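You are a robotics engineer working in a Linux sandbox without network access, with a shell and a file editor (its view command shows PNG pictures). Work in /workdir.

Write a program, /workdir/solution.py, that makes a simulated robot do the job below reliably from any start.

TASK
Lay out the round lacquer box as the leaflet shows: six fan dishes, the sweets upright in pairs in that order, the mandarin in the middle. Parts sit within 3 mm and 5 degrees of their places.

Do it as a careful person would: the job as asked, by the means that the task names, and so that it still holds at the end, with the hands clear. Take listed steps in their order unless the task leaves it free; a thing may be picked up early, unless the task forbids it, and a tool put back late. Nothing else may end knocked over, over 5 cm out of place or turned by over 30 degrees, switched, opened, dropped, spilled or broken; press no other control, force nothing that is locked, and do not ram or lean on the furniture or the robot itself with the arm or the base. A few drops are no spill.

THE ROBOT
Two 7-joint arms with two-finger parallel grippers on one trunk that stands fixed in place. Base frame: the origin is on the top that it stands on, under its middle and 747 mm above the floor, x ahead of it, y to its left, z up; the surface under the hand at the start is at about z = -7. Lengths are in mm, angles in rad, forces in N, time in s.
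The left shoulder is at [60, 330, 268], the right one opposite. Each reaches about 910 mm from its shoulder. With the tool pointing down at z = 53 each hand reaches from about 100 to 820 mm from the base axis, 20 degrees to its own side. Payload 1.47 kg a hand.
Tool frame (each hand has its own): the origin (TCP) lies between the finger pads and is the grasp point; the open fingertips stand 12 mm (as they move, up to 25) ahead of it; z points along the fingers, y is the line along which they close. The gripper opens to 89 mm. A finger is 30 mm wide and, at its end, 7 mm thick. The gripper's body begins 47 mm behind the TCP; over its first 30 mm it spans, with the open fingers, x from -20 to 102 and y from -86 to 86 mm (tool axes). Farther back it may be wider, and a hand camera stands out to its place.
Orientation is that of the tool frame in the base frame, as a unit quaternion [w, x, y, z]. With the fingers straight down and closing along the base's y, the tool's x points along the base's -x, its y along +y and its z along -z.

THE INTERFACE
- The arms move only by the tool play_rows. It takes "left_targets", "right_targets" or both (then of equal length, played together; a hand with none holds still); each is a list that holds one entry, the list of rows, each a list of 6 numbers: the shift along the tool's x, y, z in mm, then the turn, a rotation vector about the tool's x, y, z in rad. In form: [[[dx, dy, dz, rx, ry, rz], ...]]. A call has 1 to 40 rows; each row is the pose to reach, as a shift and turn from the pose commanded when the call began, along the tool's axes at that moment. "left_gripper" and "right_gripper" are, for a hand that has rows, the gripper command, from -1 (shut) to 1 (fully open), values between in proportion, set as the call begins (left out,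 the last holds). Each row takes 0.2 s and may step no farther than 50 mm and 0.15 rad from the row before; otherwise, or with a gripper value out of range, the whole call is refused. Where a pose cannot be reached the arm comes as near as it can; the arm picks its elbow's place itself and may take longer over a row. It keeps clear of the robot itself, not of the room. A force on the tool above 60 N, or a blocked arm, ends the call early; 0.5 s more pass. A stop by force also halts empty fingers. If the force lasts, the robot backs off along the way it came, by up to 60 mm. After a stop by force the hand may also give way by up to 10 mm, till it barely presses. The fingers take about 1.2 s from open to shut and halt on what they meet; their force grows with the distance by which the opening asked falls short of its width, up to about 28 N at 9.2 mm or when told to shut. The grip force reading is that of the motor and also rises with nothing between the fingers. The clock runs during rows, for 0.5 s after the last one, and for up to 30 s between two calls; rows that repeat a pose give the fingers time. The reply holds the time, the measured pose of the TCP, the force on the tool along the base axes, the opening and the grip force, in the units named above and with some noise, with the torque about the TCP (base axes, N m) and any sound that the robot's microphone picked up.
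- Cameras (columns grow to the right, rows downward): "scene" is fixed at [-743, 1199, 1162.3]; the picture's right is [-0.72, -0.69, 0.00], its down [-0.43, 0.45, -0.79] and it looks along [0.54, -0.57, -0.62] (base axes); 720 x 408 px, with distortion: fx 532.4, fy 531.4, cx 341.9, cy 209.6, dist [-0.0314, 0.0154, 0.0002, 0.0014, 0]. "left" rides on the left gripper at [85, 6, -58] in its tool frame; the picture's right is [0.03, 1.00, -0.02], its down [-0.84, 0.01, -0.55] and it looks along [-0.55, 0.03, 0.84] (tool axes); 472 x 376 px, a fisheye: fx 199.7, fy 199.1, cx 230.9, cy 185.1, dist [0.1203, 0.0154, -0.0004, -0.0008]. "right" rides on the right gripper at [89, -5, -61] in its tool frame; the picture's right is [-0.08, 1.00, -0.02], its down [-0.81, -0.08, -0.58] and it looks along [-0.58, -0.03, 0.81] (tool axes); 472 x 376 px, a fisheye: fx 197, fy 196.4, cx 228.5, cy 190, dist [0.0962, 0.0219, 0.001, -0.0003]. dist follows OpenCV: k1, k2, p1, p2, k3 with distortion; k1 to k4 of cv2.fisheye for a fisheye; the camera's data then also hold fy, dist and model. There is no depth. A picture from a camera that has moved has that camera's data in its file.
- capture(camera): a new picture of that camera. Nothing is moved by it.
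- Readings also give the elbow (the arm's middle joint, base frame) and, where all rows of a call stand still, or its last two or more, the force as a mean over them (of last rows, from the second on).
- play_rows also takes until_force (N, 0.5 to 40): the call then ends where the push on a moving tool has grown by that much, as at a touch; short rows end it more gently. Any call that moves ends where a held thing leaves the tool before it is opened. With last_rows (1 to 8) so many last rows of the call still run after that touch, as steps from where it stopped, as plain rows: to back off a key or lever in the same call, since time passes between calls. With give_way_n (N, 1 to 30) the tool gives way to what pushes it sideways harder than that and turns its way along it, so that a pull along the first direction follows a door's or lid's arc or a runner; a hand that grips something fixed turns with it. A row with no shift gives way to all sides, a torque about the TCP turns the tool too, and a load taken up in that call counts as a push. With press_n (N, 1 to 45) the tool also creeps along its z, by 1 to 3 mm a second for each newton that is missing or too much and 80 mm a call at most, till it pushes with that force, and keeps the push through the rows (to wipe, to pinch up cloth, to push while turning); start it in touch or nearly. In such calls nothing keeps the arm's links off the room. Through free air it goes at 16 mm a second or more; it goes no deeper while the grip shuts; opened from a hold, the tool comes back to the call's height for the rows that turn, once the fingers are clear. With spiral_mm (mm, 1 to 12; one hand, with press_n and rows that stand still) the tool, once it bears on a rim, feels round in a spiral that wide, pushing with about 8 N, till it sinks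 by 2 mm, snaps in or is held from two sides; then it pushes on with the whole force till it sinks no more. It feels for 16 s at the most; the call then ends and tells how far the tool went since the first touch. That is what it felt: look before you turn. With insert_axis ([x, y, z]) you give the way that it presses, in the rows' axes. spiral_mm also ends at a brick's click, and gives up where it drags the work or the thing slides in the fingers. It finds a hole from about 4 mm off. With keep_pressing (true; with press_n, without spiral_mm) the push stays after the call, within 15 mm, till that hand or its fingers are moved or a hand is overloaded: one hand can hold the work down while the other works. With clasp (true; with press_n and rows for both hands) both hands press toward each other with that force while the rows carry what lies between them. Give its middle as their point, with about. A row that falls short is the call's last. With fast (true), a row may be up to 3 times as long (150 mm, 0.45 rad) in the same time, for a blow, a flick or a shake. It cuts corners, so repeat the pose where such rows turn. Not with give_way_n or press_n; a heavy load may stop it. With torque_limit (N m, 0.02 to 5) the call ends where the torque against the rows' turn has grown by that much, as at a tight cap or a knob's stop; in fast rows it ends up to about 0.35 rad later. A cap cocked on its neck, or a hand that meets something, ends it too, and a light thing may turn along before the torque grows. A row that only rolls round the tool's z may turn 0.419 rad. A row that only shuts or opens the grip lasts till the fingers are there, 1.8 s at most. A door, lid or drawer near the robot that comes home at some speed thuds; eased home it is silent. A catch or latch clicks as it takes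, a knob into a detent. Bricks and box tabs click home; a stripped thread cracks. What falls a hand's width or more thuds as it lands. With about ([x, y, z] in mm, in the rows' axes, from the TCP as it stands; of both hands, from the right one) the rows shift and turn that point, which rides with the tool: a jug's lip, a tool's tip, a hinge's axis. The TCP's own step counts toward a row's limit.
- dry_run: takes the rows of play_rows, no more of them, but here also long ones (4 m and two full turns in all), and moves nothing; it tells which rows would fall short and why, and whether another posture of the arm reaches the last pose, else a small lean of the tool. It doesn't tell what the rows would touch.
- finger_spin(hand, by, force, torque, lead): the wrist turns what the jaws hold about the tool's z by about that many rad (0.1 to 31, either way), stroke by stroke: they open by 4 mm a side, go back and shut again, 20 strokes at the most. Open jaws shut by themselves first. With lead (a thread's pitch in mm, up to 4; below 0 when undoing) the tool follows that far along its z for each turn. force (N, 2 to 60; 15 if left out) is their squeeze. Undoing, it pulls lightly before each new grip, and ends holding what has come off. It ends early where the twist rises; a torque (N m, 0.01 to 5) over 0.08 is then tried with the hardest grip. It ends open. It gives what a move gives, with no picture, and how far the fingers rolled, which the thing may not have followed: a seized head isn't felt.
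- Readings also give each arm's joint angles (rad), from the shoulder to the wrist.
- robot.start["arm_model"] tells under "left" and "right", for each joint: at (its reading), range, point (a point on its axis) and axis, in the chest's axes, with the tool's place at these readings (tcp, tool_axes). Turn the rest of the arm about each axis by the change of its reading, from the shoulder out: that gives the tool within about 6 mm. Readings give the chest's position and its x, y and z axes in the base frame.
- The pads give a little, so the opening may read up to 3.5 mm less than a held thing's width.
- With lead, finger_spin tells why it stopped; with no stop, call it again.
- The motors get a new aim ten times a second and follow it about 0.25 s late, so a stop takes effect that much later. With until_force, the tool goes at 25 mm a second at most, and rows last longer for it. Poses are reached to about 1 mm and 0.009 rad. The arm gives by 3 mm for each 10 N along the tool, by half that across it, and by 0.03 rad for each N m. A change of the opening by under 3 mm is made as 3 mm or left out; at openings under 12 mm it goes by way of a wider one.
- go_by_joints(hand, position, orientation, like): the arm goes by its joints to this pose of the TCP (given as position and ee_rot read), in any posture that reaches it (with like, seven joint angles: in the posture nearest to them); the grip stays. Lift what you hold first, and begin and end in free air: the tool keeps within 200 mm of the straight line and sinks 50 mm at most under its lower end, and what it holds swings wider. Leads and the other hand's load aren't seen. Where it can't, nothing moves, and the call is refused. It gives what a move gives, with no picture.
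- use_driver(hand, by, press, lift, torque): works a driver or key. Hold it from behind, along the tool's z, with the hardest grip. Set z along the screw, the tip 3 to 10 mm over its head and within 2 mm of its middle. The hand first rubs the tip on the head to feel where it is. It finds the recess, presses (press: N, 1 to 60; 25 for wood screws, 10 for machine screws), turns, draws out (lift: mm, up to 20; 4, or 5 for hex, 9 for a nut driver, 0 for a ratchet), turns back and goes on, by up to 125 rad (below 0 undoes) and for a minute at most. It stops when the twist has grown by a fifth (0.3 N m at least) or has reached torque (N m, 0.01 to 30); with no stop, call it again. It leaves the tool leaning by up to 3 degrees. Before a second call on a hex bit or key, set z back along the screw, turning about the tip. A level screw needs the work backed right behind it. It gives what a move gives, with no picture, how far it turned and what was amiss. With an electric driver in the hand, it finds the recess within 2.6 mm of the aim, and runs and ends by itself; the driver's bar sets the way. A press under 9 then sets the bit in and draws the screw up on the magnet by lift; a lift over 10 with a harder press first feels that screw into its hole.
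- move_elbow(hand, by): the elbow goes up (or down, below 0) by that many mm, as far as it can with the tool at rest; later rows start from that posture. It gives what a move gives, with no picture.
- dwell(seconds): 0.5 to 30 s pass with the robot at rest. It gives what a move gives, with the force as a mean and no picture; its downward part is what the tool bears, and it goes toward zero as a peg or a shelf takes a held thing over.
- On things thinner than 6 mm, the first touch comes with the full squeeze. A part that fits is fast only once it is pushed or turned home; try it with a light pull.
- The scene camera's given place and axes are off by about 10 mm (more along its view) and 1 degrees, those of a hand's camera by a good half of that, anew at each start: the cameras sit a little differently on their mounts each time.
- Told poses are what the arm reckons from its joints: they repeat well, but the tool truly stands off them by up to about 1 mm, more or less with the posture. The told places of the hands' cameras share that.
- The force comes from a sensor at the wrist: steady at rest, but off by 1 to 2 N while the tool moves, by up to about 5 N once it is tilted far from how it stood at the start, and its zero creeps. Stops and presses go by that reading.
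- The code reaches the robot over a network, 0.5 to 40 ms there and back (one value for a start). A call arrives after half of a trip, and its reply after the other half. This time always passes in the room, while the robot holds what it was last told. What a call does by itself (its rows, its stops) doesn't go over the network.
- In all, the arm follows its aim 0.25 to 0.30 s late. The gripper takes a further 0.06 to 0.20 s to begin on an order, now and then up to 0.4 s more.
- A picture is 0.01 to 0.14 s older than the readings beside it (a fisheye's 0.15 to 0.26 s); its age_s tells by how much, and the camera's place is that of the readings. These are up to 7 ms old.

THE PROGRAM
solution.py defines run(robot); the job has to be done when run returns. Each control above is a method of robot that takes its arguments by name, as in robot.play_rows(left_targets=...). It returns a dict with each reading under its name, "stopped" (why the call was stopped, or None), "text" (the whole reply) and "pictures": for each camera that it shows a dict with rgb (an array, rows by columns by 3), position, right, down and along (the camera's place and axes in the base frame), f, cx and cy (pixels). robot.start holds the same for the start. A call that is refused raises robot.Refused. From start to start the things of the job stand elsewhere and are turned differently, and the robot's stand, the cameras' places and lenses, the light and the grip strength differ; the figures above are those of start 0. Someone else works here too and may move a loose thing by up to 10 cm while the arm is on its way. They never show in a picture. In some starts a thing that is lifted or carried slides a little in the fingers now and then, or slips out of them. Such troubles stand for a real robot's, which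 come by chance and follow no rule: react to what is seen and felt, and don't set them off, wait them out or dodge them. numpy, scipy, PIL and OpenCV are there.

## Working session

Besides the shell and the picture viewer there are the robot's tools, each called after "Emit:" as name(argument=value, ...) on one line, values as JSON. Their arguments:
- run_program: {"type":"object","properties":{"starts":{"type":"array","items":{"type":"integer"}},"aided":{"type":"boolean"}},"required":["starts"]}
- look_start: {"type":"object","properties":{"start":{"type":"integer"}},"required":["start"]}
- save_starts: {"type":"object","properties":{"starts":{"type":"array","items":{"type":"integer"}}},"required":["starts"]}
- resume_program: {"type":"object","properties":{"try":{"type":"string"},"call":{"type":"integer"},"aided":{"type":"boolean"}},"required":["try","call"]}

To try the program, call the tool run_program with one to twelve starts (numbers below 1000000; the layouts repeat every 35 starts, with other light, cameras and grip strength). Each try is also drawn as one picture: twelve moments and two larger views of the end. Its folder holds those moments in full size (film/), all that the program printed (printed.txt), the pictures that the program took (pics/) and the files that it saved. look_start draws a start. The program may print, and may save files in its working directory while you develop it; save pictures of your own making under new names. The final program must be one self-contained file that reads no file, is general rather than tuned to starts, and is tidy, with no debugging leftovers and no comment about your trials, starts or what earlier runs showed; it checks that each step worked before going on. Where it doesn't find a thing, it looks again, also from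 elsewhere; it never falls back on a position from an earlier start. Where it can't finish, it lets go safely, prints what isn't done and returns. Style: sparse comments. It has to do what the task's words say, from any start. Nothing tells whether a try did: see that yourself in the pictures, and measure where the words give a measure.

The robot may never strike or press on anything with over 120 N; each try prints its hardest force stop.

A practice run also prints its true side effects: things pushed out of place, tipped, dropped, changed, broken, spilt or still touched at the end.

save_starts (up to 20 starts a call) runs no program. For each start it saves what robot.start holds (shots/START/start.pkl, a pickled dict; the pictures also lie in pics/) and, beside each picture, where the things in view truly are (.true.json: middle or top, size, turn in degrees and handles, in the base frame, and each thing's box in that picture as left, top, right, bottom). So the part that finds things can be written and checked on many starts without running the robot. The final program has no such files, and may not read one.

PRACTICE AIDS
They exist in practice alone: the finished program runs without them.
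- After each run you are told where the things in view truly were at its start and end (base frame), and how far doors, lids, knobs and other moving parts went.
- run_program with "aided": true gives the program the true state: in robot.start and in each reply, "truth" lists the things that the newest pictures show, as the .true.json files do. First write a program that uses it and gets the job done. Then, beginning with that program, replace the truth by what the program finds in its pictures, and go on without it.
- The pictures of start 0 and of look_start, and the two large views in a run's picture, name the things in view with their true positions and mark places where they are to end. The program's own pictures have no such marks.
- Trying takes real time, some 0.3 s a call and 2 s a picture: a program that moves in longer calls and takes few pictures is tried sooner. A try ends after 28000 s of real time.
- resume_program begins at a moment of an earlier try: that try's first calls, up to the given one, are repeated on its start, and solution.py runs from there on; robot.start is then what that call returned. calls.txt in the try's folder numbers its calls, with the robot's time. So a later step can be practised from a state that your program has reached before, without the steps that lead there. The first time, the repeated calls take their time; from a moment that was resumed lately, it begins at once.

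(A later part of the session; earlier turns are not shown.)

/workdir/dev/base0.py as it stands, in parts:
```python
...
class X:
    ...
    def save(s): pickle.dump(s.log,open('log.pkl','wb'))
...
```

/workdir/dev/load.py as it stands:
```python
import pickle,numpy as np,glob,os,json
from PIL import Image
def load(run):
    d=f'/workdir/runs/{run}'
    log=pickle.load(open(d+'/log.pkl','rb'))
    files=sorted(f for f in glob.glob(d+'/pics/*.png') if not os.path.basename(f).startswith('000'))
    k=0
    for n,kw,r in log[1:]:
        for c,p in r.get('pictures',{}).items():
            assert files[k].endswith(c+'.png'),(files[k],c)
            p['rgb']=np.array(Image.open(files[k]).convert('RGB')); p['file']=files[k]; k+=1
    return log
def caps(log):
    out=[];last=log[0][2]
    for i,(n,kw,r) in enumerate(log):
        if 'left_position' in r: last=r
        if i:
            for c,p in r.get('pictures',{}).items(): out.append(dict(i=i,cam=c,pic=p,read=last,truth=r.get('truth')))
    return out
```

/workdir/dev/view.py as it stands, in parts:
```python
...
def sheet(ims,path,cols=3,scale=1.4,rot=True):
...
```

View /workdir/tmp/a.png

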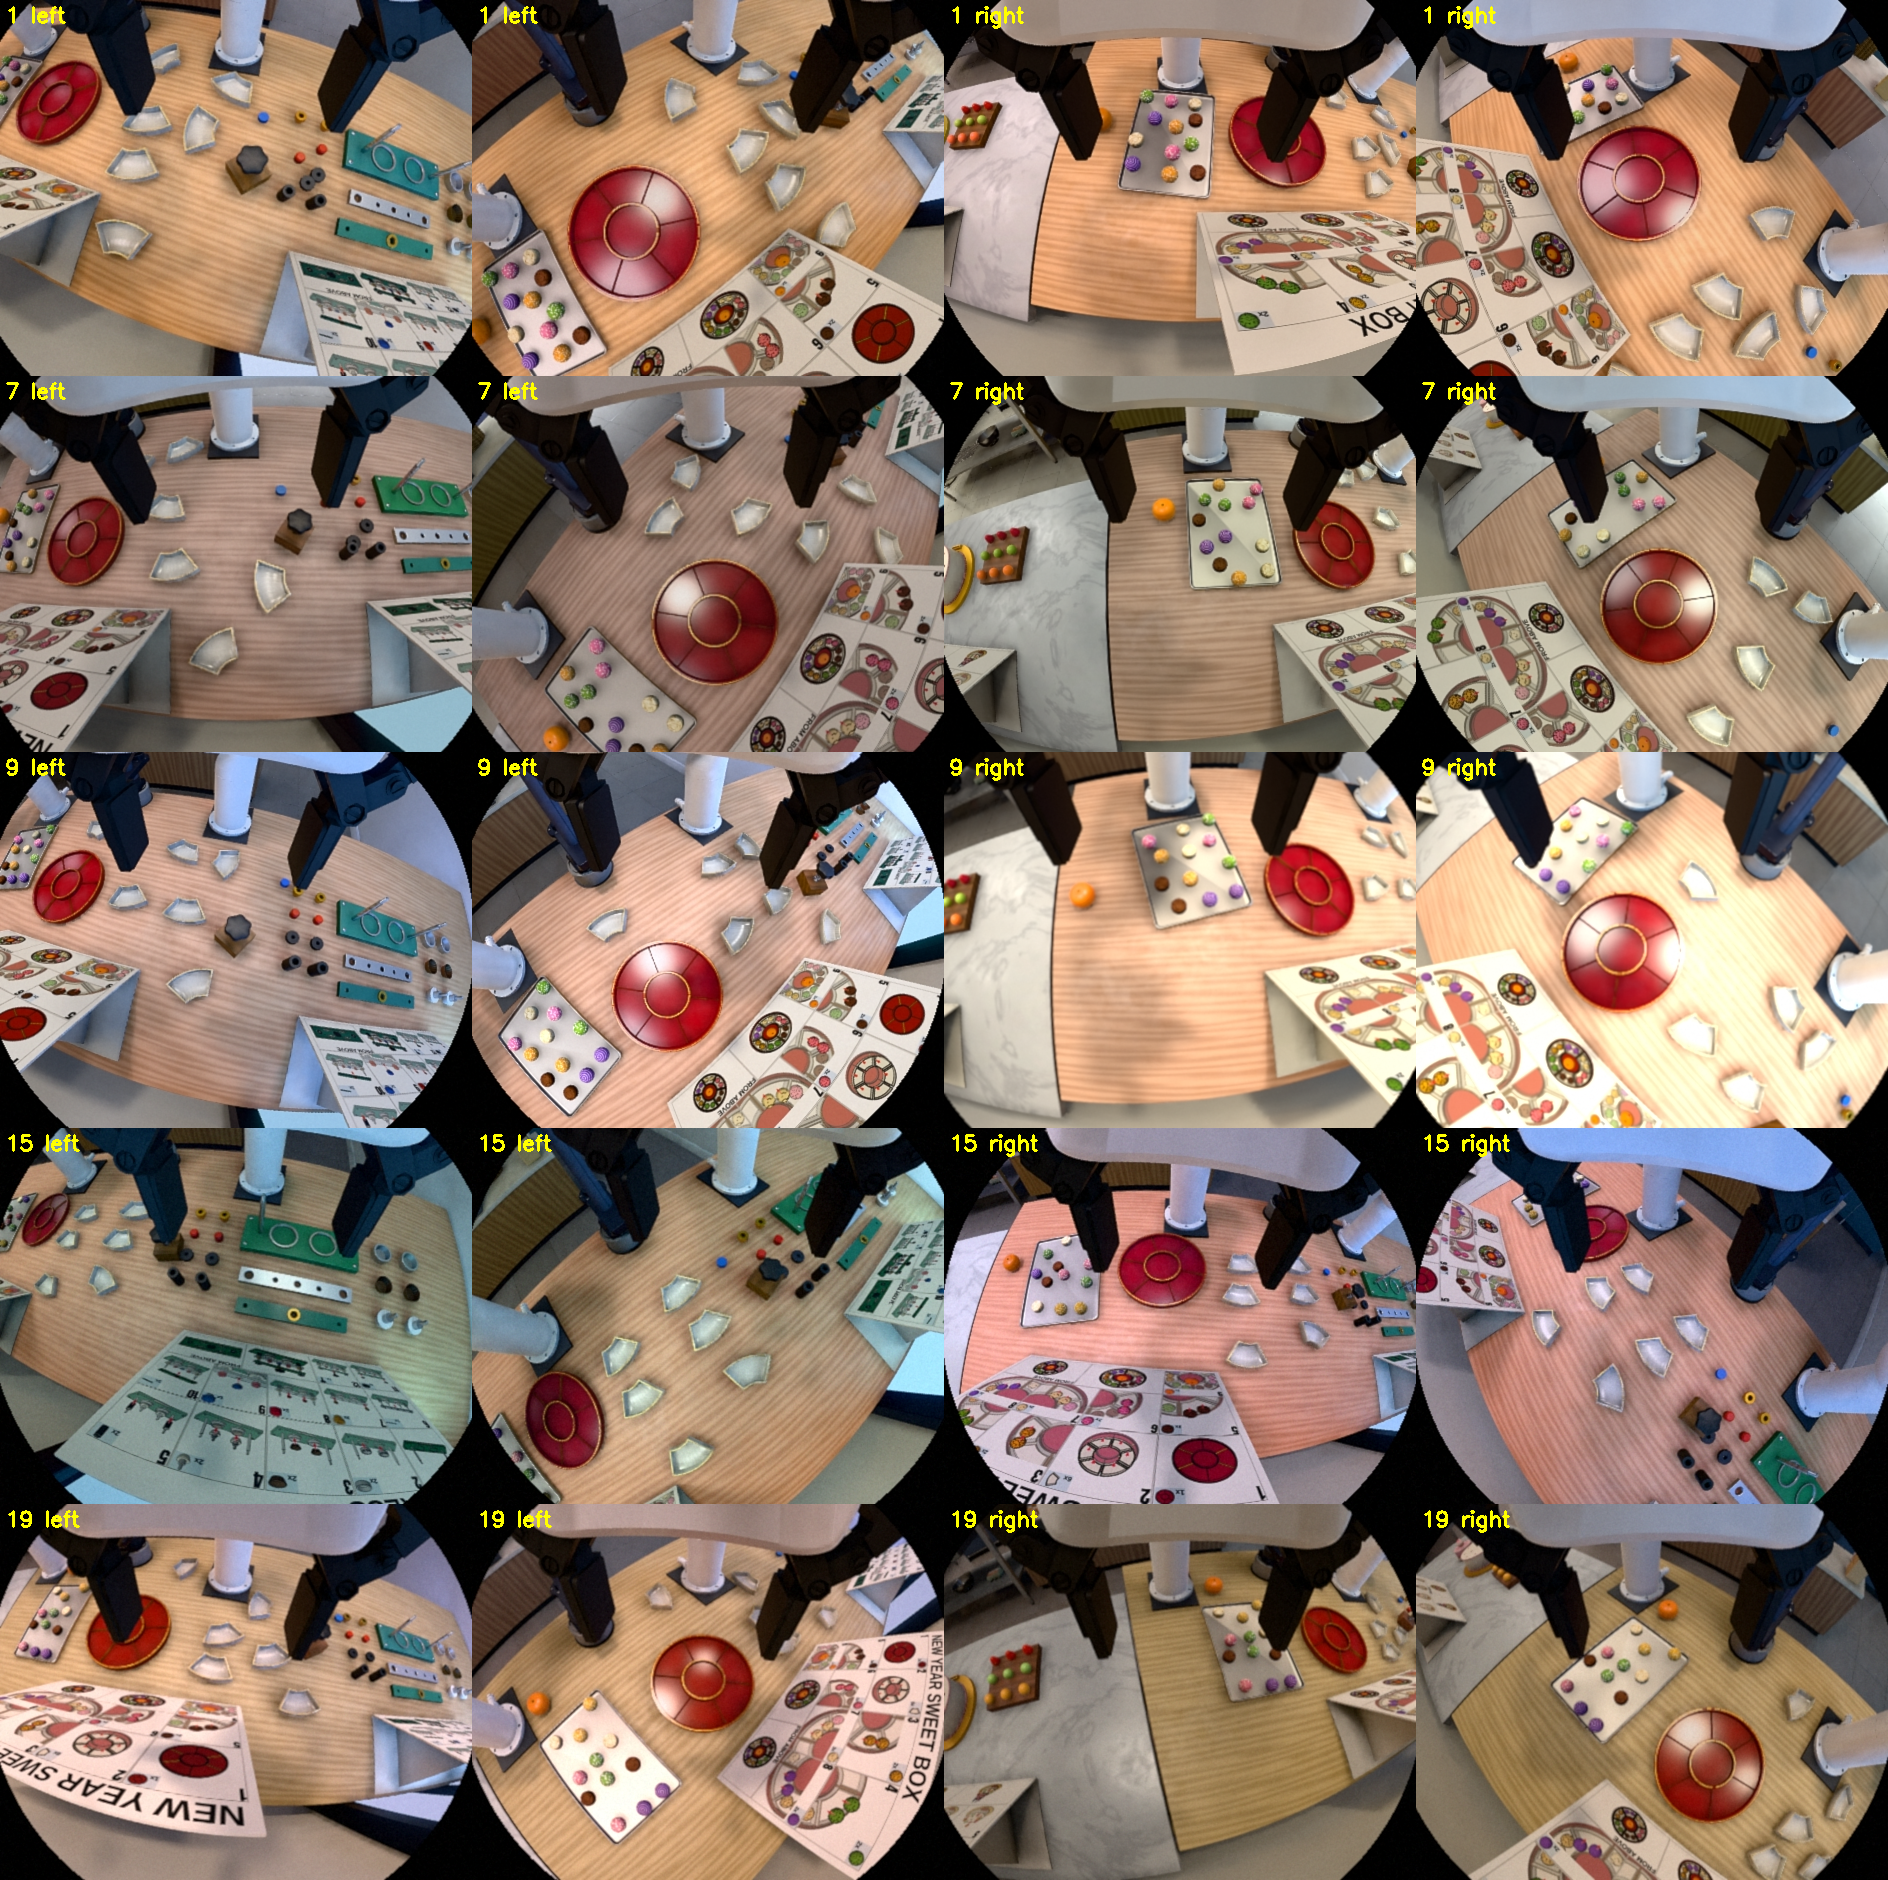

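```bash
cd /workdir; cat > tmp/v2.py <<'E'
import sys; sys.path.insert(0,'/workdir/dev')
from load import *; from view import sheet
ims=[]
for s,cam,ks in ((9,'right',(3,4,5)),(15,'right',(3,5,-1)),(1,'left',(3,4,-1))):
    C=[c for c in caps(load(f'011_start{s}')) if c['cam']==cam]
    print(s,len(C))
    for k in ks: ims.append((f"{s} {cam}{k}",C[min(k,len(C)-1)]['pic']['rgb']))
sheet(ims,'/workdir/tmp/b.png',3,1.25)
E
python tmp/v2.py
```

```text
9 9
15 6
1 9
```

View /workdir/tmp/b.png

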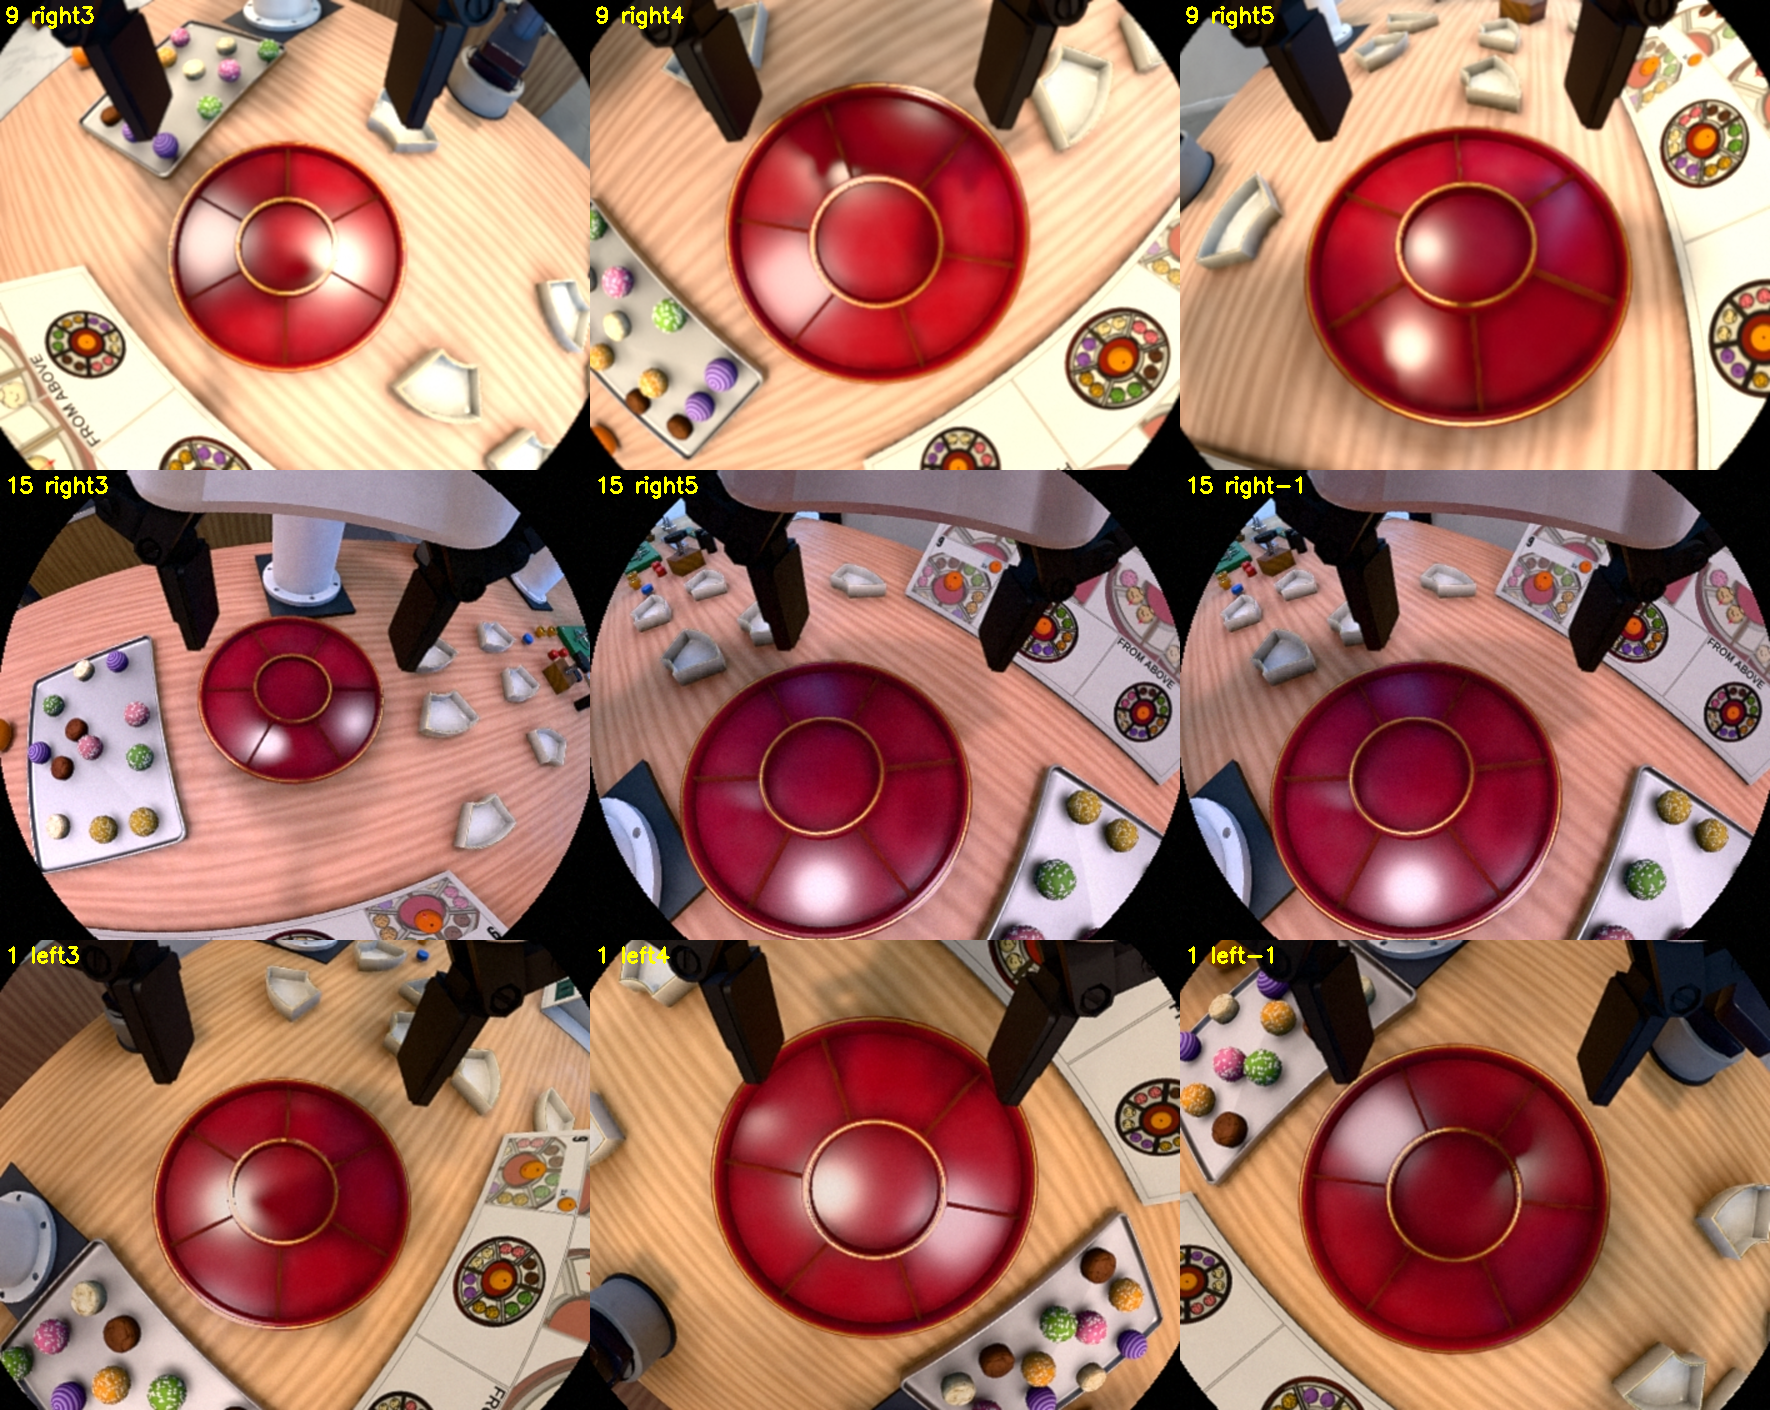

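```bash
cd /workdir; cat > dev/core0.py <<'E'
import numpy as np, cv2
from scipy.optimize import least_squares
from scipy.spatial.transform import Rotation as Rot
from scipy import ndimage as ndi
def unit(a): a=np.asarray(a,float); return np.stack([np.cos(a),np.sin(a),0*a],-1)
class View:
    def __init__(s,pic,fix):
        u,_,v=np.linalg.svd(np.array([pic['right'],pic['down'],pic['along']],float).T)
        s.told=(np.array(pic['position'],float),u@v)
        s.f=np.array([pic['f'],pic['fy']]); s.c=np.array([pic['cx'],pic['cy']]); s.k=np.array(pic['dist'],float)
        s.rgb=pic['rgb'].astype(np.float32); s.mount(fix)
    def mount(s,fix):
        p,R=s.told; s.p=p+R@fix[:3]; s.R=R@Rot.from_rotvec(fix[3:]).as_matrix()
    def proj(s,P):
        Q=(P-s.p)@s.R; r=np.hypot(Q[...,0],Q[...,1])+1e-9; t=np.arctan2(r,Q[...,2]); t2=t*t
        d=t*(1+t2*(s.k[0]+t2*(s.k[1]+t2*(s.k[2]+t2*s.k[3]))))
        return Q[...,:2]*(d/r)[...,None]*s.f+s.c
    def at(s,uv,im=None):
        im=s.rgb if im is None else im
        m=uv.reshape(-1,uv.shape[-2],2).astype(np.float32)
        o=cv2.remap(im,m[...,0],m[...,1],cv2.INTER_CUBIC)
        return o.reshape(uv.shape[:-1]+im.shape[2:])
E
cat > tmp/prof.py <<'E'
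import sys; sys.path.insert(0,'/workdir/dev')
from load import *; from core0 import *
from PIL import Image
def truthbox(L): return [t for t in L[0][2]['truth'] if 'box' in t['name']][0]
def ridge(v,P,N,reach,d,feat):
    t=np.arange(-reach-d,reach+d+.01,.25); k=int(round(d/.25))
    f=feat(v.at(v.proj(P[:,None]+t[None,:,None]*N[:,None])))
    f=ndi.gaussian_filter1d(f,2,axis=1)
    c=f[:,k:-k]-np.maximum(f[:,:-2*k],f[:,2*k:]); c2=f[:,k:-k]-(f[:,:-2*k]+f[:,2*k:])/2
    i=np.argmax(c+c2,1); j=np.arange(len(P))
    return t[k:-k][i],c[j,i]
def calib(V,b,verbose=False):
    s0=b['size'][0]/240
    x=np.r_[np.zeros(6),b['centre'][:2],b['foot_top_z'][1],48*s0,117*s0,0]
    a=np.linspace(0,2*np.pi,90,endpoint=False); U=unit(a)
    def pts(x): 
        c=np.r_[x[6:9]]; return np.r_[c+x[9]*U,c+x[10]*U+[0,0,x[11]]]
    N=np.r_[U,U]
    for reach in (12,8,4,2.5,2):
        obs=[]
        for v in V:
            v.mount(x[:6]); P=pts(x); t,c=ridge(v,P,N,reach,2.5,lambda r:r[...,1])
            uv=v.proj(P+t[:,None]*N); tn=v.proj(P+np.cross(N,[0,0,1])*.1)-v.proj(P); n=np.c_[-tn[:,1],tn[:,0]]; n/=np.linalg.norm(n,axis=1)[:,None]
            w=(c>8)*1.0
            if reach>5: w[90:]*=0.3
            obs.append((uv,n,w))
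        def res(x):
            P=pts(x); o=[]
            for v,(uv,n,w) in zip(V,obs):
                v.mount(x[:6]); o.append(((v.proj(P)-uv)*n).sum(1)*w)
            return np.r_[np.concatenate(o),x[:3]/5,x[3:6]/.01]
        r=least_squares(res,x,loss='cauchy',f_scale=0.4 if reach<5 else 1.5,x_scale=np.r_[1,1,1,.005,.005,.005,np.ones(6)]); x=r.x
    f=r.fun[:-6].reshape(len(V),2,90)
    return x,[(round(float(np.median(abs(q[0][q[0]!=0]))),2),round(float(np.median(abs(q[1][q[1]!=0]))),2),int((q[1]!=0).sum())) for q in f]
if __name__=='__main__':
    np.set_printoptions(precision=2,suppress=True,linewidth=170)
    out={}
    for s in (0,1,7,9,15,19):
        L=load(f'011_start{s}'); b=truthbox(L); sc=b['size'][0]/240
        for cam in ('left','right'):
            C=[c for c in caps(L) if c['cam']==cam]
            if len(C)<5: continue
            V=[View(c['pic'],np.zeros(6)) for c in C[3:]]
            x,st=calib(V,b); out[s,cam]=x
            print(s,cam,'fix',x[:3],np.degrees(x[3:6]),'dxy',x[6:8]-b['centre'][:2],'z-table',(x[8]-b['foot_top_z'][0]).round(2),'/s',round((x[8]-b['foot_top_z'][0])/sc,2),'r',x[9:11]/sc,'dz',x[11].round(2),[q[:2] for q in st])
    pickle.dump(out,open('/workdir/tmp/cal.pkl','wb'))
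E
time python tmp/prof.py
```

```text
0 left fix [ 0.72 -1.69 -9.67] [ 0.01 -0.05 -0.22] dxy [-0.39 -0.11] z-table 21.55 /s 20.28 r [ 47.33 117.23] dz -0.13 [(0.01, 0.15), (0.23, 0.0), (0.01, 0.24), (0.01, 0.22), (0.01, 0.23), (0.19, 0.18)]
0 right fix [ 0.19 -2.63 12.9 ] [-0.2  -0.05 -0.09] dxy [ 0.04 -0.15] z-table 20.19 /s 19.0 r [ 47.5  117.54] dz 0.01 [(0.19, 0.0), (0.0, 0.22), (0.02, 0.02), (0.0, 0.2), (0.01, 0.28), (0.2, 0.19)]
1 left fix [-5.38  2.4   5.58] [ 0.35 -0.12  0.02] dxy [-0.11 -0.74] z-table 20.61 /s 19.4 r [ 47.86 118.21] dz 0.36 [(0.18, 0.19), (0.01, 0.02), (0.22, 0.2), (0.01, 0.13), (0.01, 0.25), (0.25, 0.01)]
1 right fix [-1.83  7.73  5.04] [0.81 0.06 0.28] dxy [-0.13  0.16] z-table 20.48 /s 19.27 r [ 47.66 117.85] dz 0.22 [(0.01, 0.18), (0.02, 0.05), (0.01, 0.29)]
7 left fix [-7.1   0.77 -7.6 ] [ 0.09 -0.74  0.3 ] dxy [0.09 0.53] z-table 19.88 /s 20.31 r [ 47.78 118.36] dz -0.13 [(0.01, 0.18), (0.01, 0.18), (0.3, 0.27), (0.02, 0.22), (0.02, 0.24), (0.01, 0.18)]
7 right fix [ 3.5   5.33 -0.43] [-0.01  0.98  0.3 ] dxy [-0.28  1.46] z-table 19.63 /s 20.05 r [ 47.85 118.56] dz -0.25 [(0.18, 0.18), (0.02, 0.17), (0.01, 0.3), (0.76, 0.76), (0.22, 0.0), (0.01, 0.14)]
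9 left fix [-3.48 -1.67  3.68] [ 0.45 -0.17  0.08] dxy [-0.42 -0.7 ] z-table 19.25 /s 20.62 r [ 47.12 116.73] dz 0.27 [(0.01, 0.19), (0.02, 0.29), (0.23, 0.26), (0.99, 1.11), (0.23, 0.05), (0.19, 0.2)]
9 right fix [ 1.58 -5.12  6.33] [-1.42  0.02 -1.27] dxy [-0.17 -0.73] z-table 19.86 /s 21.28 r [ 47.23 116.17] dz 1.63 [(0.03, 0.1), (1.02, 1.14), (0.23, 0.37), (0.02, 0.76), (0.23, 0.58), (0.25, 0.19)]
15 right fix [ 2.12  2.69 -0.22] [-0.22  0.27  0.87] dxy [-1.07  1.09] z-table 19.7 /s 21.2 r [ 48.14 118.65] dz 1.05 [(0.12, 0.17), (0.2, 0.21), (0.01, 0.26)]
19 left fix [-7.66 -0.18 -5.02] [0.34 0.35 0.15] dxy [-0.06  0.24] z-table 18.1 /s 19.14 r [ 47.81 118.01] dz 1.08 [(0.17, 0.17), (0.24, 0.39), (0.01, 0.5), (0.0, 0.21), (0.0, 0.24), (0.19, 0.32)]
19 right fix [ 7.07 -0.64 -7.19] [-0.22  0.6  -0.53] dxy [0.48 0.41] z-table 18.64 /s 19.7 r [ 47.37 117.53] dz -0.3 [(0.01, 0.02), (0.01, 0.25), (0.01, 0.12), (0.25, 0.27), (0.21, 0.27), (0.01, 0.21)]
real	0m2.035s
user	0m3.439s
sys	0m0.131s
```

```bash
cd /workdir; cat > tmp/dz.py <<'E'
import sys; sys.path.insert(0,'/workdir/dev')
from load import *; from core0 import *
from PIL import Image
cal=pickle.load(open('/workdir/tmp/cal.pkl','rb'))
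rows=[]
for (s,cam),x in cal.items():
    L=load(f'011_start{s}'); D=[t for t in L[0][2]['truth'] if 'dish' in t['name']]
    best=[]
    for c in caps(L):
        if c['cam']!=cam: continue
        v=View(c['pic'],x[:6])
        for d in D:
            P=np.r_[d['centre'][:2],d['foot_top_z'][1]]; uv=v.proj(P); e=P-v.p
            if 70<uv[0]<400 and 35<uv[1]<230 and -e[2]/np.linalg.norm(e)>0.7: best.append((np.linalg.norm(e),len(best),v,d,P))
    if not best: continue
    dist,_,v,d,P=min(best)
    a=np.radians(d['yaw']); g=np.stack(np.meshgrid(np.arange(-70,70,.5),np.arange(50,-50,-.5)),-1)
    im=v.at(v.proj(P+g[...,:1]*unit(a)+g[...,1:]*unit(a+np.pi/2))).clip(0,255)
    l=np.log(im+8); f=(l[...,0]+l[...,1])/2-l[...,2]; f=((f-np.percentile(f,1))/0.6*255).clip(0,255)
    o=np.vstack([im,np.dstack([f]*3)]).astype(np.uint8); cv2.putText(o,f'{s}{cam[0]} {dist:.0f}',(3,15),0,.5,(0,0,255),1); rows.append(o)
while len(rows)%6: rows.append(rows[0]*0)
Image.fromarray(np.vstack([np.hstack(rows[i:i+6]) for i in range(0,len(rows),6)])).save('/workdir/tmp/b.png')
E
python tmp/dz.py
```

```text
(no output)
```

View /workdir/tmp/b.png

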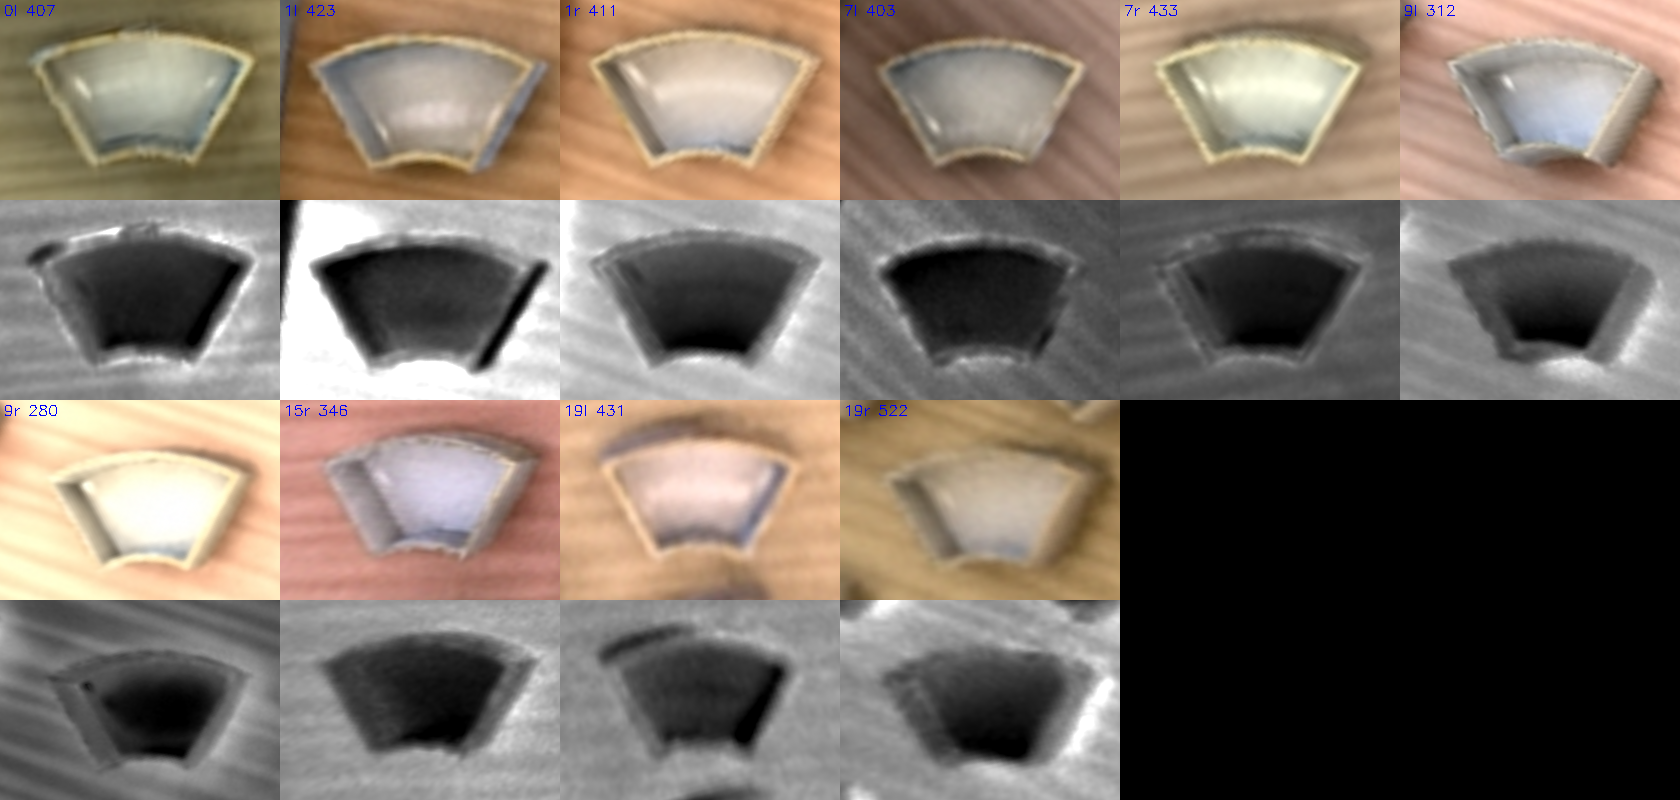

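```bash
cd /workdir; cat dev/kin0.py | head -60; cat > tmp/st.py <<'E'
import pickle,json,numpy as np,glob
B=np.array([[60,330],[60,-330.]])
def things(s):
    out=[]
    for c in('scene','left','right'):
        j=json.load(open(f'/workdir/shots/{s}/pics/000_{c}.true.json'))
        for t in (j if isinstance(j,list) else j['things']):
            if not any(t['name']==o['name'] and t.get('centre')==o.get('centre') for o in out): out.append(t)
    return out
if __name__=='__main__':
  for s in range(35):
    T=things(s); b=[t for t in T if 'box' in t['name']]
    d=lambda t:np.hypot(*(np.array(t['centre'][:2])-B).T)
    o=f"{s} box {b[0]['centre'][:2]} {d(b[0]).round().astype(int)}" if b else f'{s} nobox'
    for t in T:
        if 'centre' not in t: continue
        r=d(t); n=t['name']
        if 'dish' in n and (r.min()<200 or r[0]>680):
            k=r.argmin(); v=B[k]-t['centre'][:2]; a=(np.degrees(np.arctan2(v[1],v[0]))-t['yaw']-90+90)%180-90
            o+=f" D{r.round().astype(int)}a{a:.0f}"
        if any(w in n for w in('ball','cookie','puff','mandarin')) and (r.min()<170 or r[1]>680): o+=f" {n[0]}{r.round().astype(int)}"
    L=[t for t in T if 'leaflet' in t['name']]
    print(o.replace('  ',' '),[(l['centre'],l['size'],l['yaw']) for l in L][:1] if s<12 else '')
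E
python tmp/st.py
```

```text
import numpy as np
from scipy.spatial.transform import Rotation as Rot
class Kin:
    def __init__(s,start,h):
        m=start['arm_model'][h]; s.at=np.array(m['at']); s.rng=np.array(m['range'])
        o=np.array(start['chest position']); 
        s.pt=np.array(m['point'])+o; s.ax=np.array(m['axis']); s.ax/=np.linalg.norm(s.ax,axis=1)[:,None]
        s.tcp=np.array(m['tcp'])+o; s.R=np.array(m['tool_axes']).T
    def fk(s,q):
        R=np.eye(3);t=np.zeros(3);P=[];A=[]
        for i in range(7):
            P.append(R@s.pt[i]+t);A.append(R@s.ax[i])
            Q=Rot.from_rotvec(s.ax[i]*(q[i]-s.at[i])).as_matrix()
            t=t+R@(s.pt[i]-Q@s.pt[i]);R=R@Q
        return R@s.tcp+t,R@s.R,np.array(P),np.array(A)
    def ik(s,p,R,q,n=100):
        q=np.array(q,float)
        for _ in range(n):
            a,B,P,A=s.fk(q)
            e=np.r_[(p-a)/300,Rot.from_matrix(R@B.T).as_rotvec()]
            if np.linalg.norm(e)<1e-4: return q,True
            J=np.vstack([np.cross(A,a-P).T/300,A.T])
            d=J.T@np.linalg.solve(J@J.T+1e-4*np.eye(6),e)
            q=np.clip(q+d*min(1,0.3/abs(d).max()),s.rng[:,0],s.rng[:,1])
        return q,False
0 box [345.0, 169.0] [327 575] D[147 715]a59 []
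1 box [287.0, -109.0] [494 317] D[196 488]a64 D[143 687]a34 g[757 127] r[702 116] a[647 125] []
2 box [323.0, -45.0] [458 388] D[153 660]a29 r[743 153] []
3 box [293.0, -293.0] [665 236] D[481 179]a62 []
4 box [353.0, 191.0] [324 598] D[135 542]a89 []
5 box [328.0, -308.0] [692 269] []
6 box [308.0, -42.0] [447 380] D[182 623]a24 []
7 box [361.0, -30.0] [469 425] D[142 528]a78 s[652 141] []
8 box [345.0, -173.0] [578 325] D[161 604]a32 []
9 box [363.0, -59.0] [493 407] D[167 699]a-68 D[178 587]a-12 g[596 136] a[660 137] []
10 box [307.0, 112.0] [329 506] D[124 779]a2 a[559 131] []
11 box [296.0, -356.0] [725 237] []
12 box [351.0, -133.0] [547 351] 
13 box [276.0, -326.0] [691 216] 
14 box [321.0, -32.0] [446 396] D[191 494]a85 D[196 690]a18 
15 box [254.0, -395.0] [751 205] 
16 box [345.0, 5.0] [432 440] D[176 787]a22 
17 box [310.0, -195.0] [581 284] D[160 517]a-76 
18 box [231.0, -6.0] [377 366] D[139 554]a44 g[618 169] 
19 box [292.0, 108.0] [321 496] D[147 514]a9 D[134 764]a-36 a[566 162] 
20 box [362.0, 54.0] [409 489] D[157 626]a82 D[144 777]a45 
21 box [342.0, -283.0] [675 286] 
22 box [332.0, -5.0] [432 424] D[188 540]a-61 D[156 725]a27 
23 box [310.0, -271.0] [651 257] 
24 box [261.0, -348.0] [707 202] 
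25 box [338.0, -68.0] [485 382] D[133 661]a-9 s[645 117] a[614 149] 
26 box [327.0, -298.0] [682 269] a[762 128] 
27 box [353.0, 92.0] [377 514] D[155 542]a29 D[192 644]a2 
28 box [263.0, -114.0] [488 296] s[663 165] 
29 box [304.0, -468.0] [834 280] D[677 103]a-12 D[689 359]a18 
30 box [240.0, -434.0] [785 208] D[566 173]a-32 D[693 588]a60 
31 box [342.0, -33.0] [460 410] g[600 168] r[666 110] 
32 box [336.0, -72.0] [488 378] D[187 496]a51 D[134 644]a-46 
33 box [311.0, -32.0] [441 390] D[177 598]a-9 g[540 161] c[617 103] a[664 124] 
34 box [342.0, -468.0] [846 314] D[592 140]a-59 D[684 362]a12 
```

```bash
cd /workdir; cat > tmp/clr.py <<'E'
import numpy as np
# clearance of a vertical/tilted finger pair against dish walls and partner, at the wall top
def clear(s,D,w,phi,off,tilt,depth,partner,inward=0):
    a=np.radians(13); c=(85*s-inward)*np.array([np.cos(a),np.sin(a)]); o=85*s*np.array([np.cos(a),-np.sin(a)])
    y=np.array([np.cos(a+phi),np.sin(a+phi)]); x=np.array([-y[1],y[0]])
    u,v=np.meshgrid(np.linspace(-15,15,31),np.linspace(0,30,61))   # pad coords: u across, v up from tip
    u=u-off; v=v-3.5
    X=u*np.cos(tilt)+v*np.sin(tilt); Z=-u*np.sin(tilt)+v*np.cos(tilt)
    low=Z.min(); X=X[Z<depth]
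    m=[]
    for sg in(1,-1):
        P=np.concatenate([c+X[:,None]*x+sg*(w/2+t)*y for t in(0,6.8)])
        r=np.hypot(*P.T); side=P@[np.sin(np.pi/6),-np.cos(np.pi/6)]-6.4*s
        m+=[(107.7*s-r).min(),(r-56.6*s).min(),side.min(),(np.hypot(*(P-o).T)-D/2).min() if partner else 9]
    return min(m),low,np.round(m,1)
for s in(.917,1,1.06):
  for D,depth in((30*s,6*s),(32*s,3.5*s)):
    for tilt in(0,.35,-.35,.6,-.6):
        best=max((clear(s,D,D-4,p,off,tilt,depth,True)[0],p,off) for p in np.radians(np.arange(-20,21,1)) for off in np.arange(-10,11))
        z=clear(s,D,D-4,best[1],best[2],tilt,depth,True)
        print(s,round(D,1),'tilt',tilt,'best %.1f phi %.0f off %d'%(best[0],np.degrees(best[1]),best[2]),'low',z[1].round(1),z[2][[0,2,5,6,7]])
E
python tmp/clr.py
```

```text
0.917 27.5 tilt 0 best 1.6 phi -13 off 10 low -3.5 [ 1.6 18.5  5.5  3.3  1.7]
0.917 27.5 tilt 0.35 best 1.1 phi -12 off 10 low -5.0 [ 1.1 16.3  5.8  1.6  1.5]
0.917 27.5 tilt -0.35 best 0.8 phi -13 off 8 low -11.2 [ 0.9 16.1  5.5  0.9  0.8]
0.917 27.5 tilt 0.6 best 1.5 phi -1 off 10 low -5.7 [ 1.5 11.3  7.5  1.9  7.5]
0.917 27.5 tilt -0.6 best 0.7 phi 9 off -10 low -5.7 [0.7 5.2 6.5 0.9 9. ]
0.917 29.3 tilt 0 best 0.7 phi -12 off 10 low -3.5 [ 0.7 18.7  4.9  3.1  1. ]
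0.917 29.3 tilt 0.35 best 0.7 phi -5 off 10 low -5.0 [ 0.7 15.7  6.3  3.7  3.7]
0.917 29.3 tilt -0.35 best 0.3 phi -13 off 9 low -11.5 [ 0.3 17.3  4.6  1.3  0.5]
0.917 29.3 tilt 0.6 best 0.9 phi -1 off 10 low -5.7 [ 0.9 13.2  6.6  3.2 10. ]
0.917 29.3 tilt -0.6 best 0.9 phi 1 off -10 low -5.7 [ 0.9 10.6  6.6  1.7 11.6]
1 30 tilt 0 best 2.3 phi -11 off 10 low -3.5 [ 2.3 20.1  7.   4.7  2.6]
1 30 tilt 0.35 best 1.9 phi -9 off 10 low -5.0 [ 1.9 17.5  7.6  3.1  2. ]
1 30 tilt -0.35 best 1.7 phi -13 off 9 low -11.5 [ 1.8 19.   6.4  2.6  1.7]
1 30 tilt 0.6 best 2.1 phi -2 off 10 low -5.7 [ 2.1 13.2  8.5  2.5  8.9]
1 30 tilt -0.6 best 1.4 phi 9 off -10 low -5.7 [ 1.4  6.   7.6  1.5 10.4]
1 32 tilt 0 best 1.4 phi -9 off 10 low -3.5 [ 1.4 20.1  6.6  4.8  1.4]
1 32 tilt 0.35 best 1.3 phi -5 off 10 low -5.0 [ 1.3 17.6  7.3  4.6  4.7]
1 32 tilt -0.35 best 1.1 phi -13 off 10 low -11.9 [ 1.1 20.3  5.4  2.9  1.5]
1 32 tilt 0.6 best 1.5 phi -1 off 10 low -5.7 [ 1.5 14.8  7.6  4.1 11. ]
1 32 tilt -0.6 best 1.5 phi 1 off -10 low -5.7 [ 1.5 11.7  7.6  2.1 13.1]
1.06 31.8 tilt 0 best 2.8 phi -9 off 10 low -3.5 [ 2.8 21.2  8.3  6.   3.1]
1.06 31.8 tilt 0.35 best 2.5 phi -7 off 10 low -5.0 [ 2.5 18.3  8.7  4.2  2.5]
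1.06 31.8 tilt -0.35 best 2.4 phi -12 off 9 low -11.5 [ 2.4 20.3  7.4  3.5  2.4]
1.06 31.8 tilt 0.6 best 2.6 phi -2 off 10 low -5.7 [ 2.6 14.3  9.3  3.   9.5]
1.06 31.8 tilt -0.6 best 1.7 phi 10 off -10 low -5.7 [ 1.7  6.2  8.   2.  11.1]
1.06 33.9 tilt 0 best 1.8 phi -18 off 10 low -3.5 [ 1.8 24.   4.   3.   7.1]
1.06 33.9 tilt 0.35 best 1.7 phi -5 off 10 low -5.0 [ 1.7 19.1  8.   5.3  5.2]
1.06 33.9 tilt -0.35 best 1.5 phi -12 off 10 low -11.9 [ 1.5 21.7  6.4  3.9  2.1]
1.06 33.9 tilt 0.6 best 1.9 phi -1 off 10 low -5.7 [ 1.9 16.2  8.3  4.9 12.4]
1.06 33.9 tilt -0.6 best 1.9 phi 1 off -10 low -5.7 [ 1.9 13.1  8.3  2.9 14.4]
```

```bash
cd /workdir; cat > tmp/chain.py <<'E'
import pickle,numpy as np
from scipy.spatial.transform import Rotation as Rot
np.set_printoptions(precision=2,suppress=True,linewidth=170)
for run in('011_start7',):
  L=pickle.load(open(f'/workdir/runs/{run}/log.pkl','rb'))
  for h in('left',):
    def pose(r): q=r[h+'_ee_rot']; return np.array(r[h+'_position']),Rot.from_quat([*q[1:],q[0]]).as_matrix()
    pc,Rc=pose(L[0][2]); pm,Rm=pc,Rc; t0=0
    for n,k,r in L[1:]:
        if n=='play_rows' and h+'_targets' in k and 'refused' not in r:
            rows=k[h+'_targets'][0]; w=np.array(rows[-1]); p,R=pose(r)
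            pc,Rc=pc+Rc@w[:3],Rc@Rot.from_rotvec(w[3:]).as_matrix()
            p2,R2=pm+Rm@w[:3],Rm@Rot.from_rotvec(w[3:]).as_matrix()
            print(len(rows),'dt %.1f'%(r['clock']-t0),'vs chain',p-pc,Rot.from_matrix(R@Rc.T).as_rotvec()*1e3,'vs meas',p-p2,Rot.from_matrix(R@R2.T).as_rotvec()*1e3)
            pm,Rm=p,R
        t0=r.get('clock',t0)
print([r['text'] for n,k,r in L[1:3]][0])
E
python tmp/chain.py; cat dev/base0.py | head -70
```

```text
2 dt 1.0 vs chain [0.2 0.2 0. ] [-0.  0.  0.] vs meas [0.2 0.2 0. ] [-0.  0.  0.]
21 dt 4.8 vs chain [ 0.41 -0.62 -0.2 ] [-3.52  2.51  1.46] vs meas [ 0.21 -0.82 -0.2 ] [-3.52  2.51  1.46]
15 dt 3.5 vs chain [ 0.68  0.02 -0.33] [ 1.77  2.1  -3.95] vs meas [0.56 0.92 0.1 ] [ 5.29 -0.41 -5.42]
12 dt 3.0 vs chain [ 0.38 -0.3   0.03] [ 3.14  3.21 -2.94] vs meas [0.95 0.57 1.4 ] [1.37 1.11 1.01]
11 dt 2.8 vs chain [-0.34 -0.57 -0.02] [ 3.92 -2.38 -3.93] vs meas [ 0.31 -0.68  0.6 ] [ 0.77 -5.59 -1.  ]
6 dt 1.8 vs chain [-0.12 -0.42 -0.62] [-0.72  0.66 -4.26] vs meas [ 0.05 -0.32 -0.49] [-4.64  3.05 -0.34]
15 dt 3.7 vs chain [ 0.07 -0.08  0.31] [ 3.56 -1.85  0.7 ] vs meas [0.05 0.63 1.  ] [ 4.28 -2.52  4.96]
12 dt 3.0 vs chain [-0.39 -0.33  0.15] [-2.52 -0.09 -1.73] vs meas [-0.48 -0.18  0.1 ] [-6.08  1.76 -2.43]
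21 dt 4.9 vs chain [-0.43  0.28  0.38] [ 1.04 -0.23 -1.47] vs meas [-0.07  0.56  0.28] [ 3.56 -0.14  0.25]
6 dt 1.8 vs chain [ 0.16 -0.05  0.08] [-5.04 -0.4  -6.3 ] vs meas [ 0.58 -0.36 -0.3 ] [-6.08 -0.16 -4.82]
15 dt 3.7 vs chain [-0.51 -0.93  0.06] [1.86 1.19 2.72] vs meas [-0.43 -0.66 -0.22] [6.91 1.59 9.01]
10 dt 2.6 vs chain [-0.43 -0.51 -0.01] [ 0.34  0.62 -4.37] vs meas [-0.03  0.67 -0.11] [-1.53 -0.57 -7.09]
6 dt 1.8 vs chain [ 0.18 -0.47  0.59] [-3.36  1.23 -4.87] vs meas [0.5 0.1 0.6] [-3.7   0.61 -0.5 ]
21 dt 5.6 vs chain [ 1.06 -0.6   0.15] [ 3.06 -2.63  1.47] vs meas [-2.25  0.44  1.87] [ 6.41 -3.86  6.34]
7 dt 2.0 vs chain [ 0.75 -0.9  -0.09] [-1.96 -2.38 -1.01] vs meas [-0.14 -0.08 -0.2 ] [-5.02  0.25 -2.49]
clock: 1.0
left_position: [382.5, 84.6, 320.0]
left_ee_rot: [0.0, -0.001, 1.0, 0.0]
left_force: [-0.3, -0.2, -0.2]
left_torque: [0.04, -0.04, 0.01]
left_width: 88.7
left_finger_force: 0.1
left_joint angles: [0.784, -0.253, -0.117, 2.04, -0.03, 1.354, -2.463]
left_elbow: [48.2, 351.1, 565.0]
right_position: [423.5, -312.4, 247.9]
right_ee_rot: [0.001, -0.001, 1.0, 0.0]
right_force: [0.1, -0.1, 0.2]
right_torque: [0.02, 0.01, 0.0]
right_width: 88.7
right_finger_force: 0.2
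right_joint angles: [1.405, -0.908, -1.016, 2.293, -0.738, 1.473, -2.433]
right_elbow: [69.0, -548.0, 470.1]
left joints allow a turn about the tool's z of: [0.524, -5.585]
chest position: [-0.2, -0.1, 267.9]
chest axes: [[1.0, 0.0, 0.0], [0.0, 1.0, 0.0], [0.0, 0.0, 1.0]]
import numpy as np, pickle, time
from scipy.spatial.transform import Rotation as Rot

def quat_R(q): return Rot.from_quat([q[1],q[2],q[3],q[0]]).as_matrix()
def down(yaw, tilt=0.0):
    R=Rot.from_euler('z',yaw).as_matrix()@np.diag([-1.,1.,-1.])
    return R@Rot.from_euler('y',tilt).as_matrix()
class X:
    def __init__(s,robot):
        s.r=robot; s.last=robot.start; s.log=[('start',robot.start)]
    def pose(s,h): return np.array(s.last[h+'_position']),quat_R(s.last[h+'_ee_rot'])
    def rec(s,tag,r):
        if 'left_position' in r: s.last=r
        s.log.append((tag,r)); return r
    def rows(s,h,p,R,step=40,astep=0.13):
        p0,R0=s.pose(h)
        d=R0.T@(np.array(p)-p0); w=Rot.from_matrix(R0.T@R).as_rotvec()
        n=max(1,int(np.ceil(max(np.linalg.norm(d)/step,np.linalg.norm(w)/astep))))
        return [list(np.r_[d,w]*(i+1)/n) for i in range(n)]
    def go(s,h,p,R,tag='go',grip=None,hold=1,step=40,**k):
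        rows=s.rows(h,p,R,step); rows+= [rows[-1]]*hold
        a={h+'_targets':[[[float(v) for v in r] for r in rows]]}
        if grip is not None: a[h+'_gripper']=grip
        t=time.time()
        r=s.rec(tag,s.r.play_rows(**a,**k))
        q,Q=s.pose(h)
        print(tag,h,'err',np.round(q-p,1),np.round(Rot.from_matrix(Q@R.T).as_rotvec(),3),r['stopped'],list(r['pictures']),'J',np.round(r[h+'_joint angles'],2),'F',r[h+'_force'],'w',r[h+'_width'],r[h+'_finger_force'],'t',r['clock'],round(time.time()-t,1))
        return r
    def cap(s,c,tag='cap'):
        return s.rec(tag,s.r.capture(camera=c))
    def save(s): pickle.dump(s.log,open('log.pkl','wb'))
def G(w): return float(np.clip(w/44.35-1,-1,1))
def tipz(w): return 12+np.sqrt(55**2-(w/2-8.95)**2)-42.04
def touch(x,h,dz,F=3,step=1.0,tag='touch'):
    n=int(dz/step)
    r=x.rec(tag,x.r.play_rows(**{h+'_targets':[[[0,0,step*(i+1),0,0,0] for i in range(n)]]},until_force=F))
    print(tag,r[h+'_position'],r['stopped'],'F',r[h+'_force'],'w',r[h+'_width'],'tip z',round(r[h+'_position'][2]-tipz(r[h+'_width']),1),'t',r['clock'])
    return r
def grip(x,h,w,n=3,tag='grip'):
    r=x.rec(tag,x.r.play_rows(**{h+'_targets':[[[0]*6]*n],h+'_gripper':G(w)}))
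    print(tag,w,'->',r[h+'_width'],r[h+'_finger_force'],r[h+'_position'],r[h+'_force'],r['stopped'],r['clock'])
    return r
def near(r,name,p):
    c=[t for t in r['truth'] if name in t['name']]
    return min(c,key=lambda t:np.hypot(t['centre'][0]-p[0],t['centre'][1]-p[1]))
```

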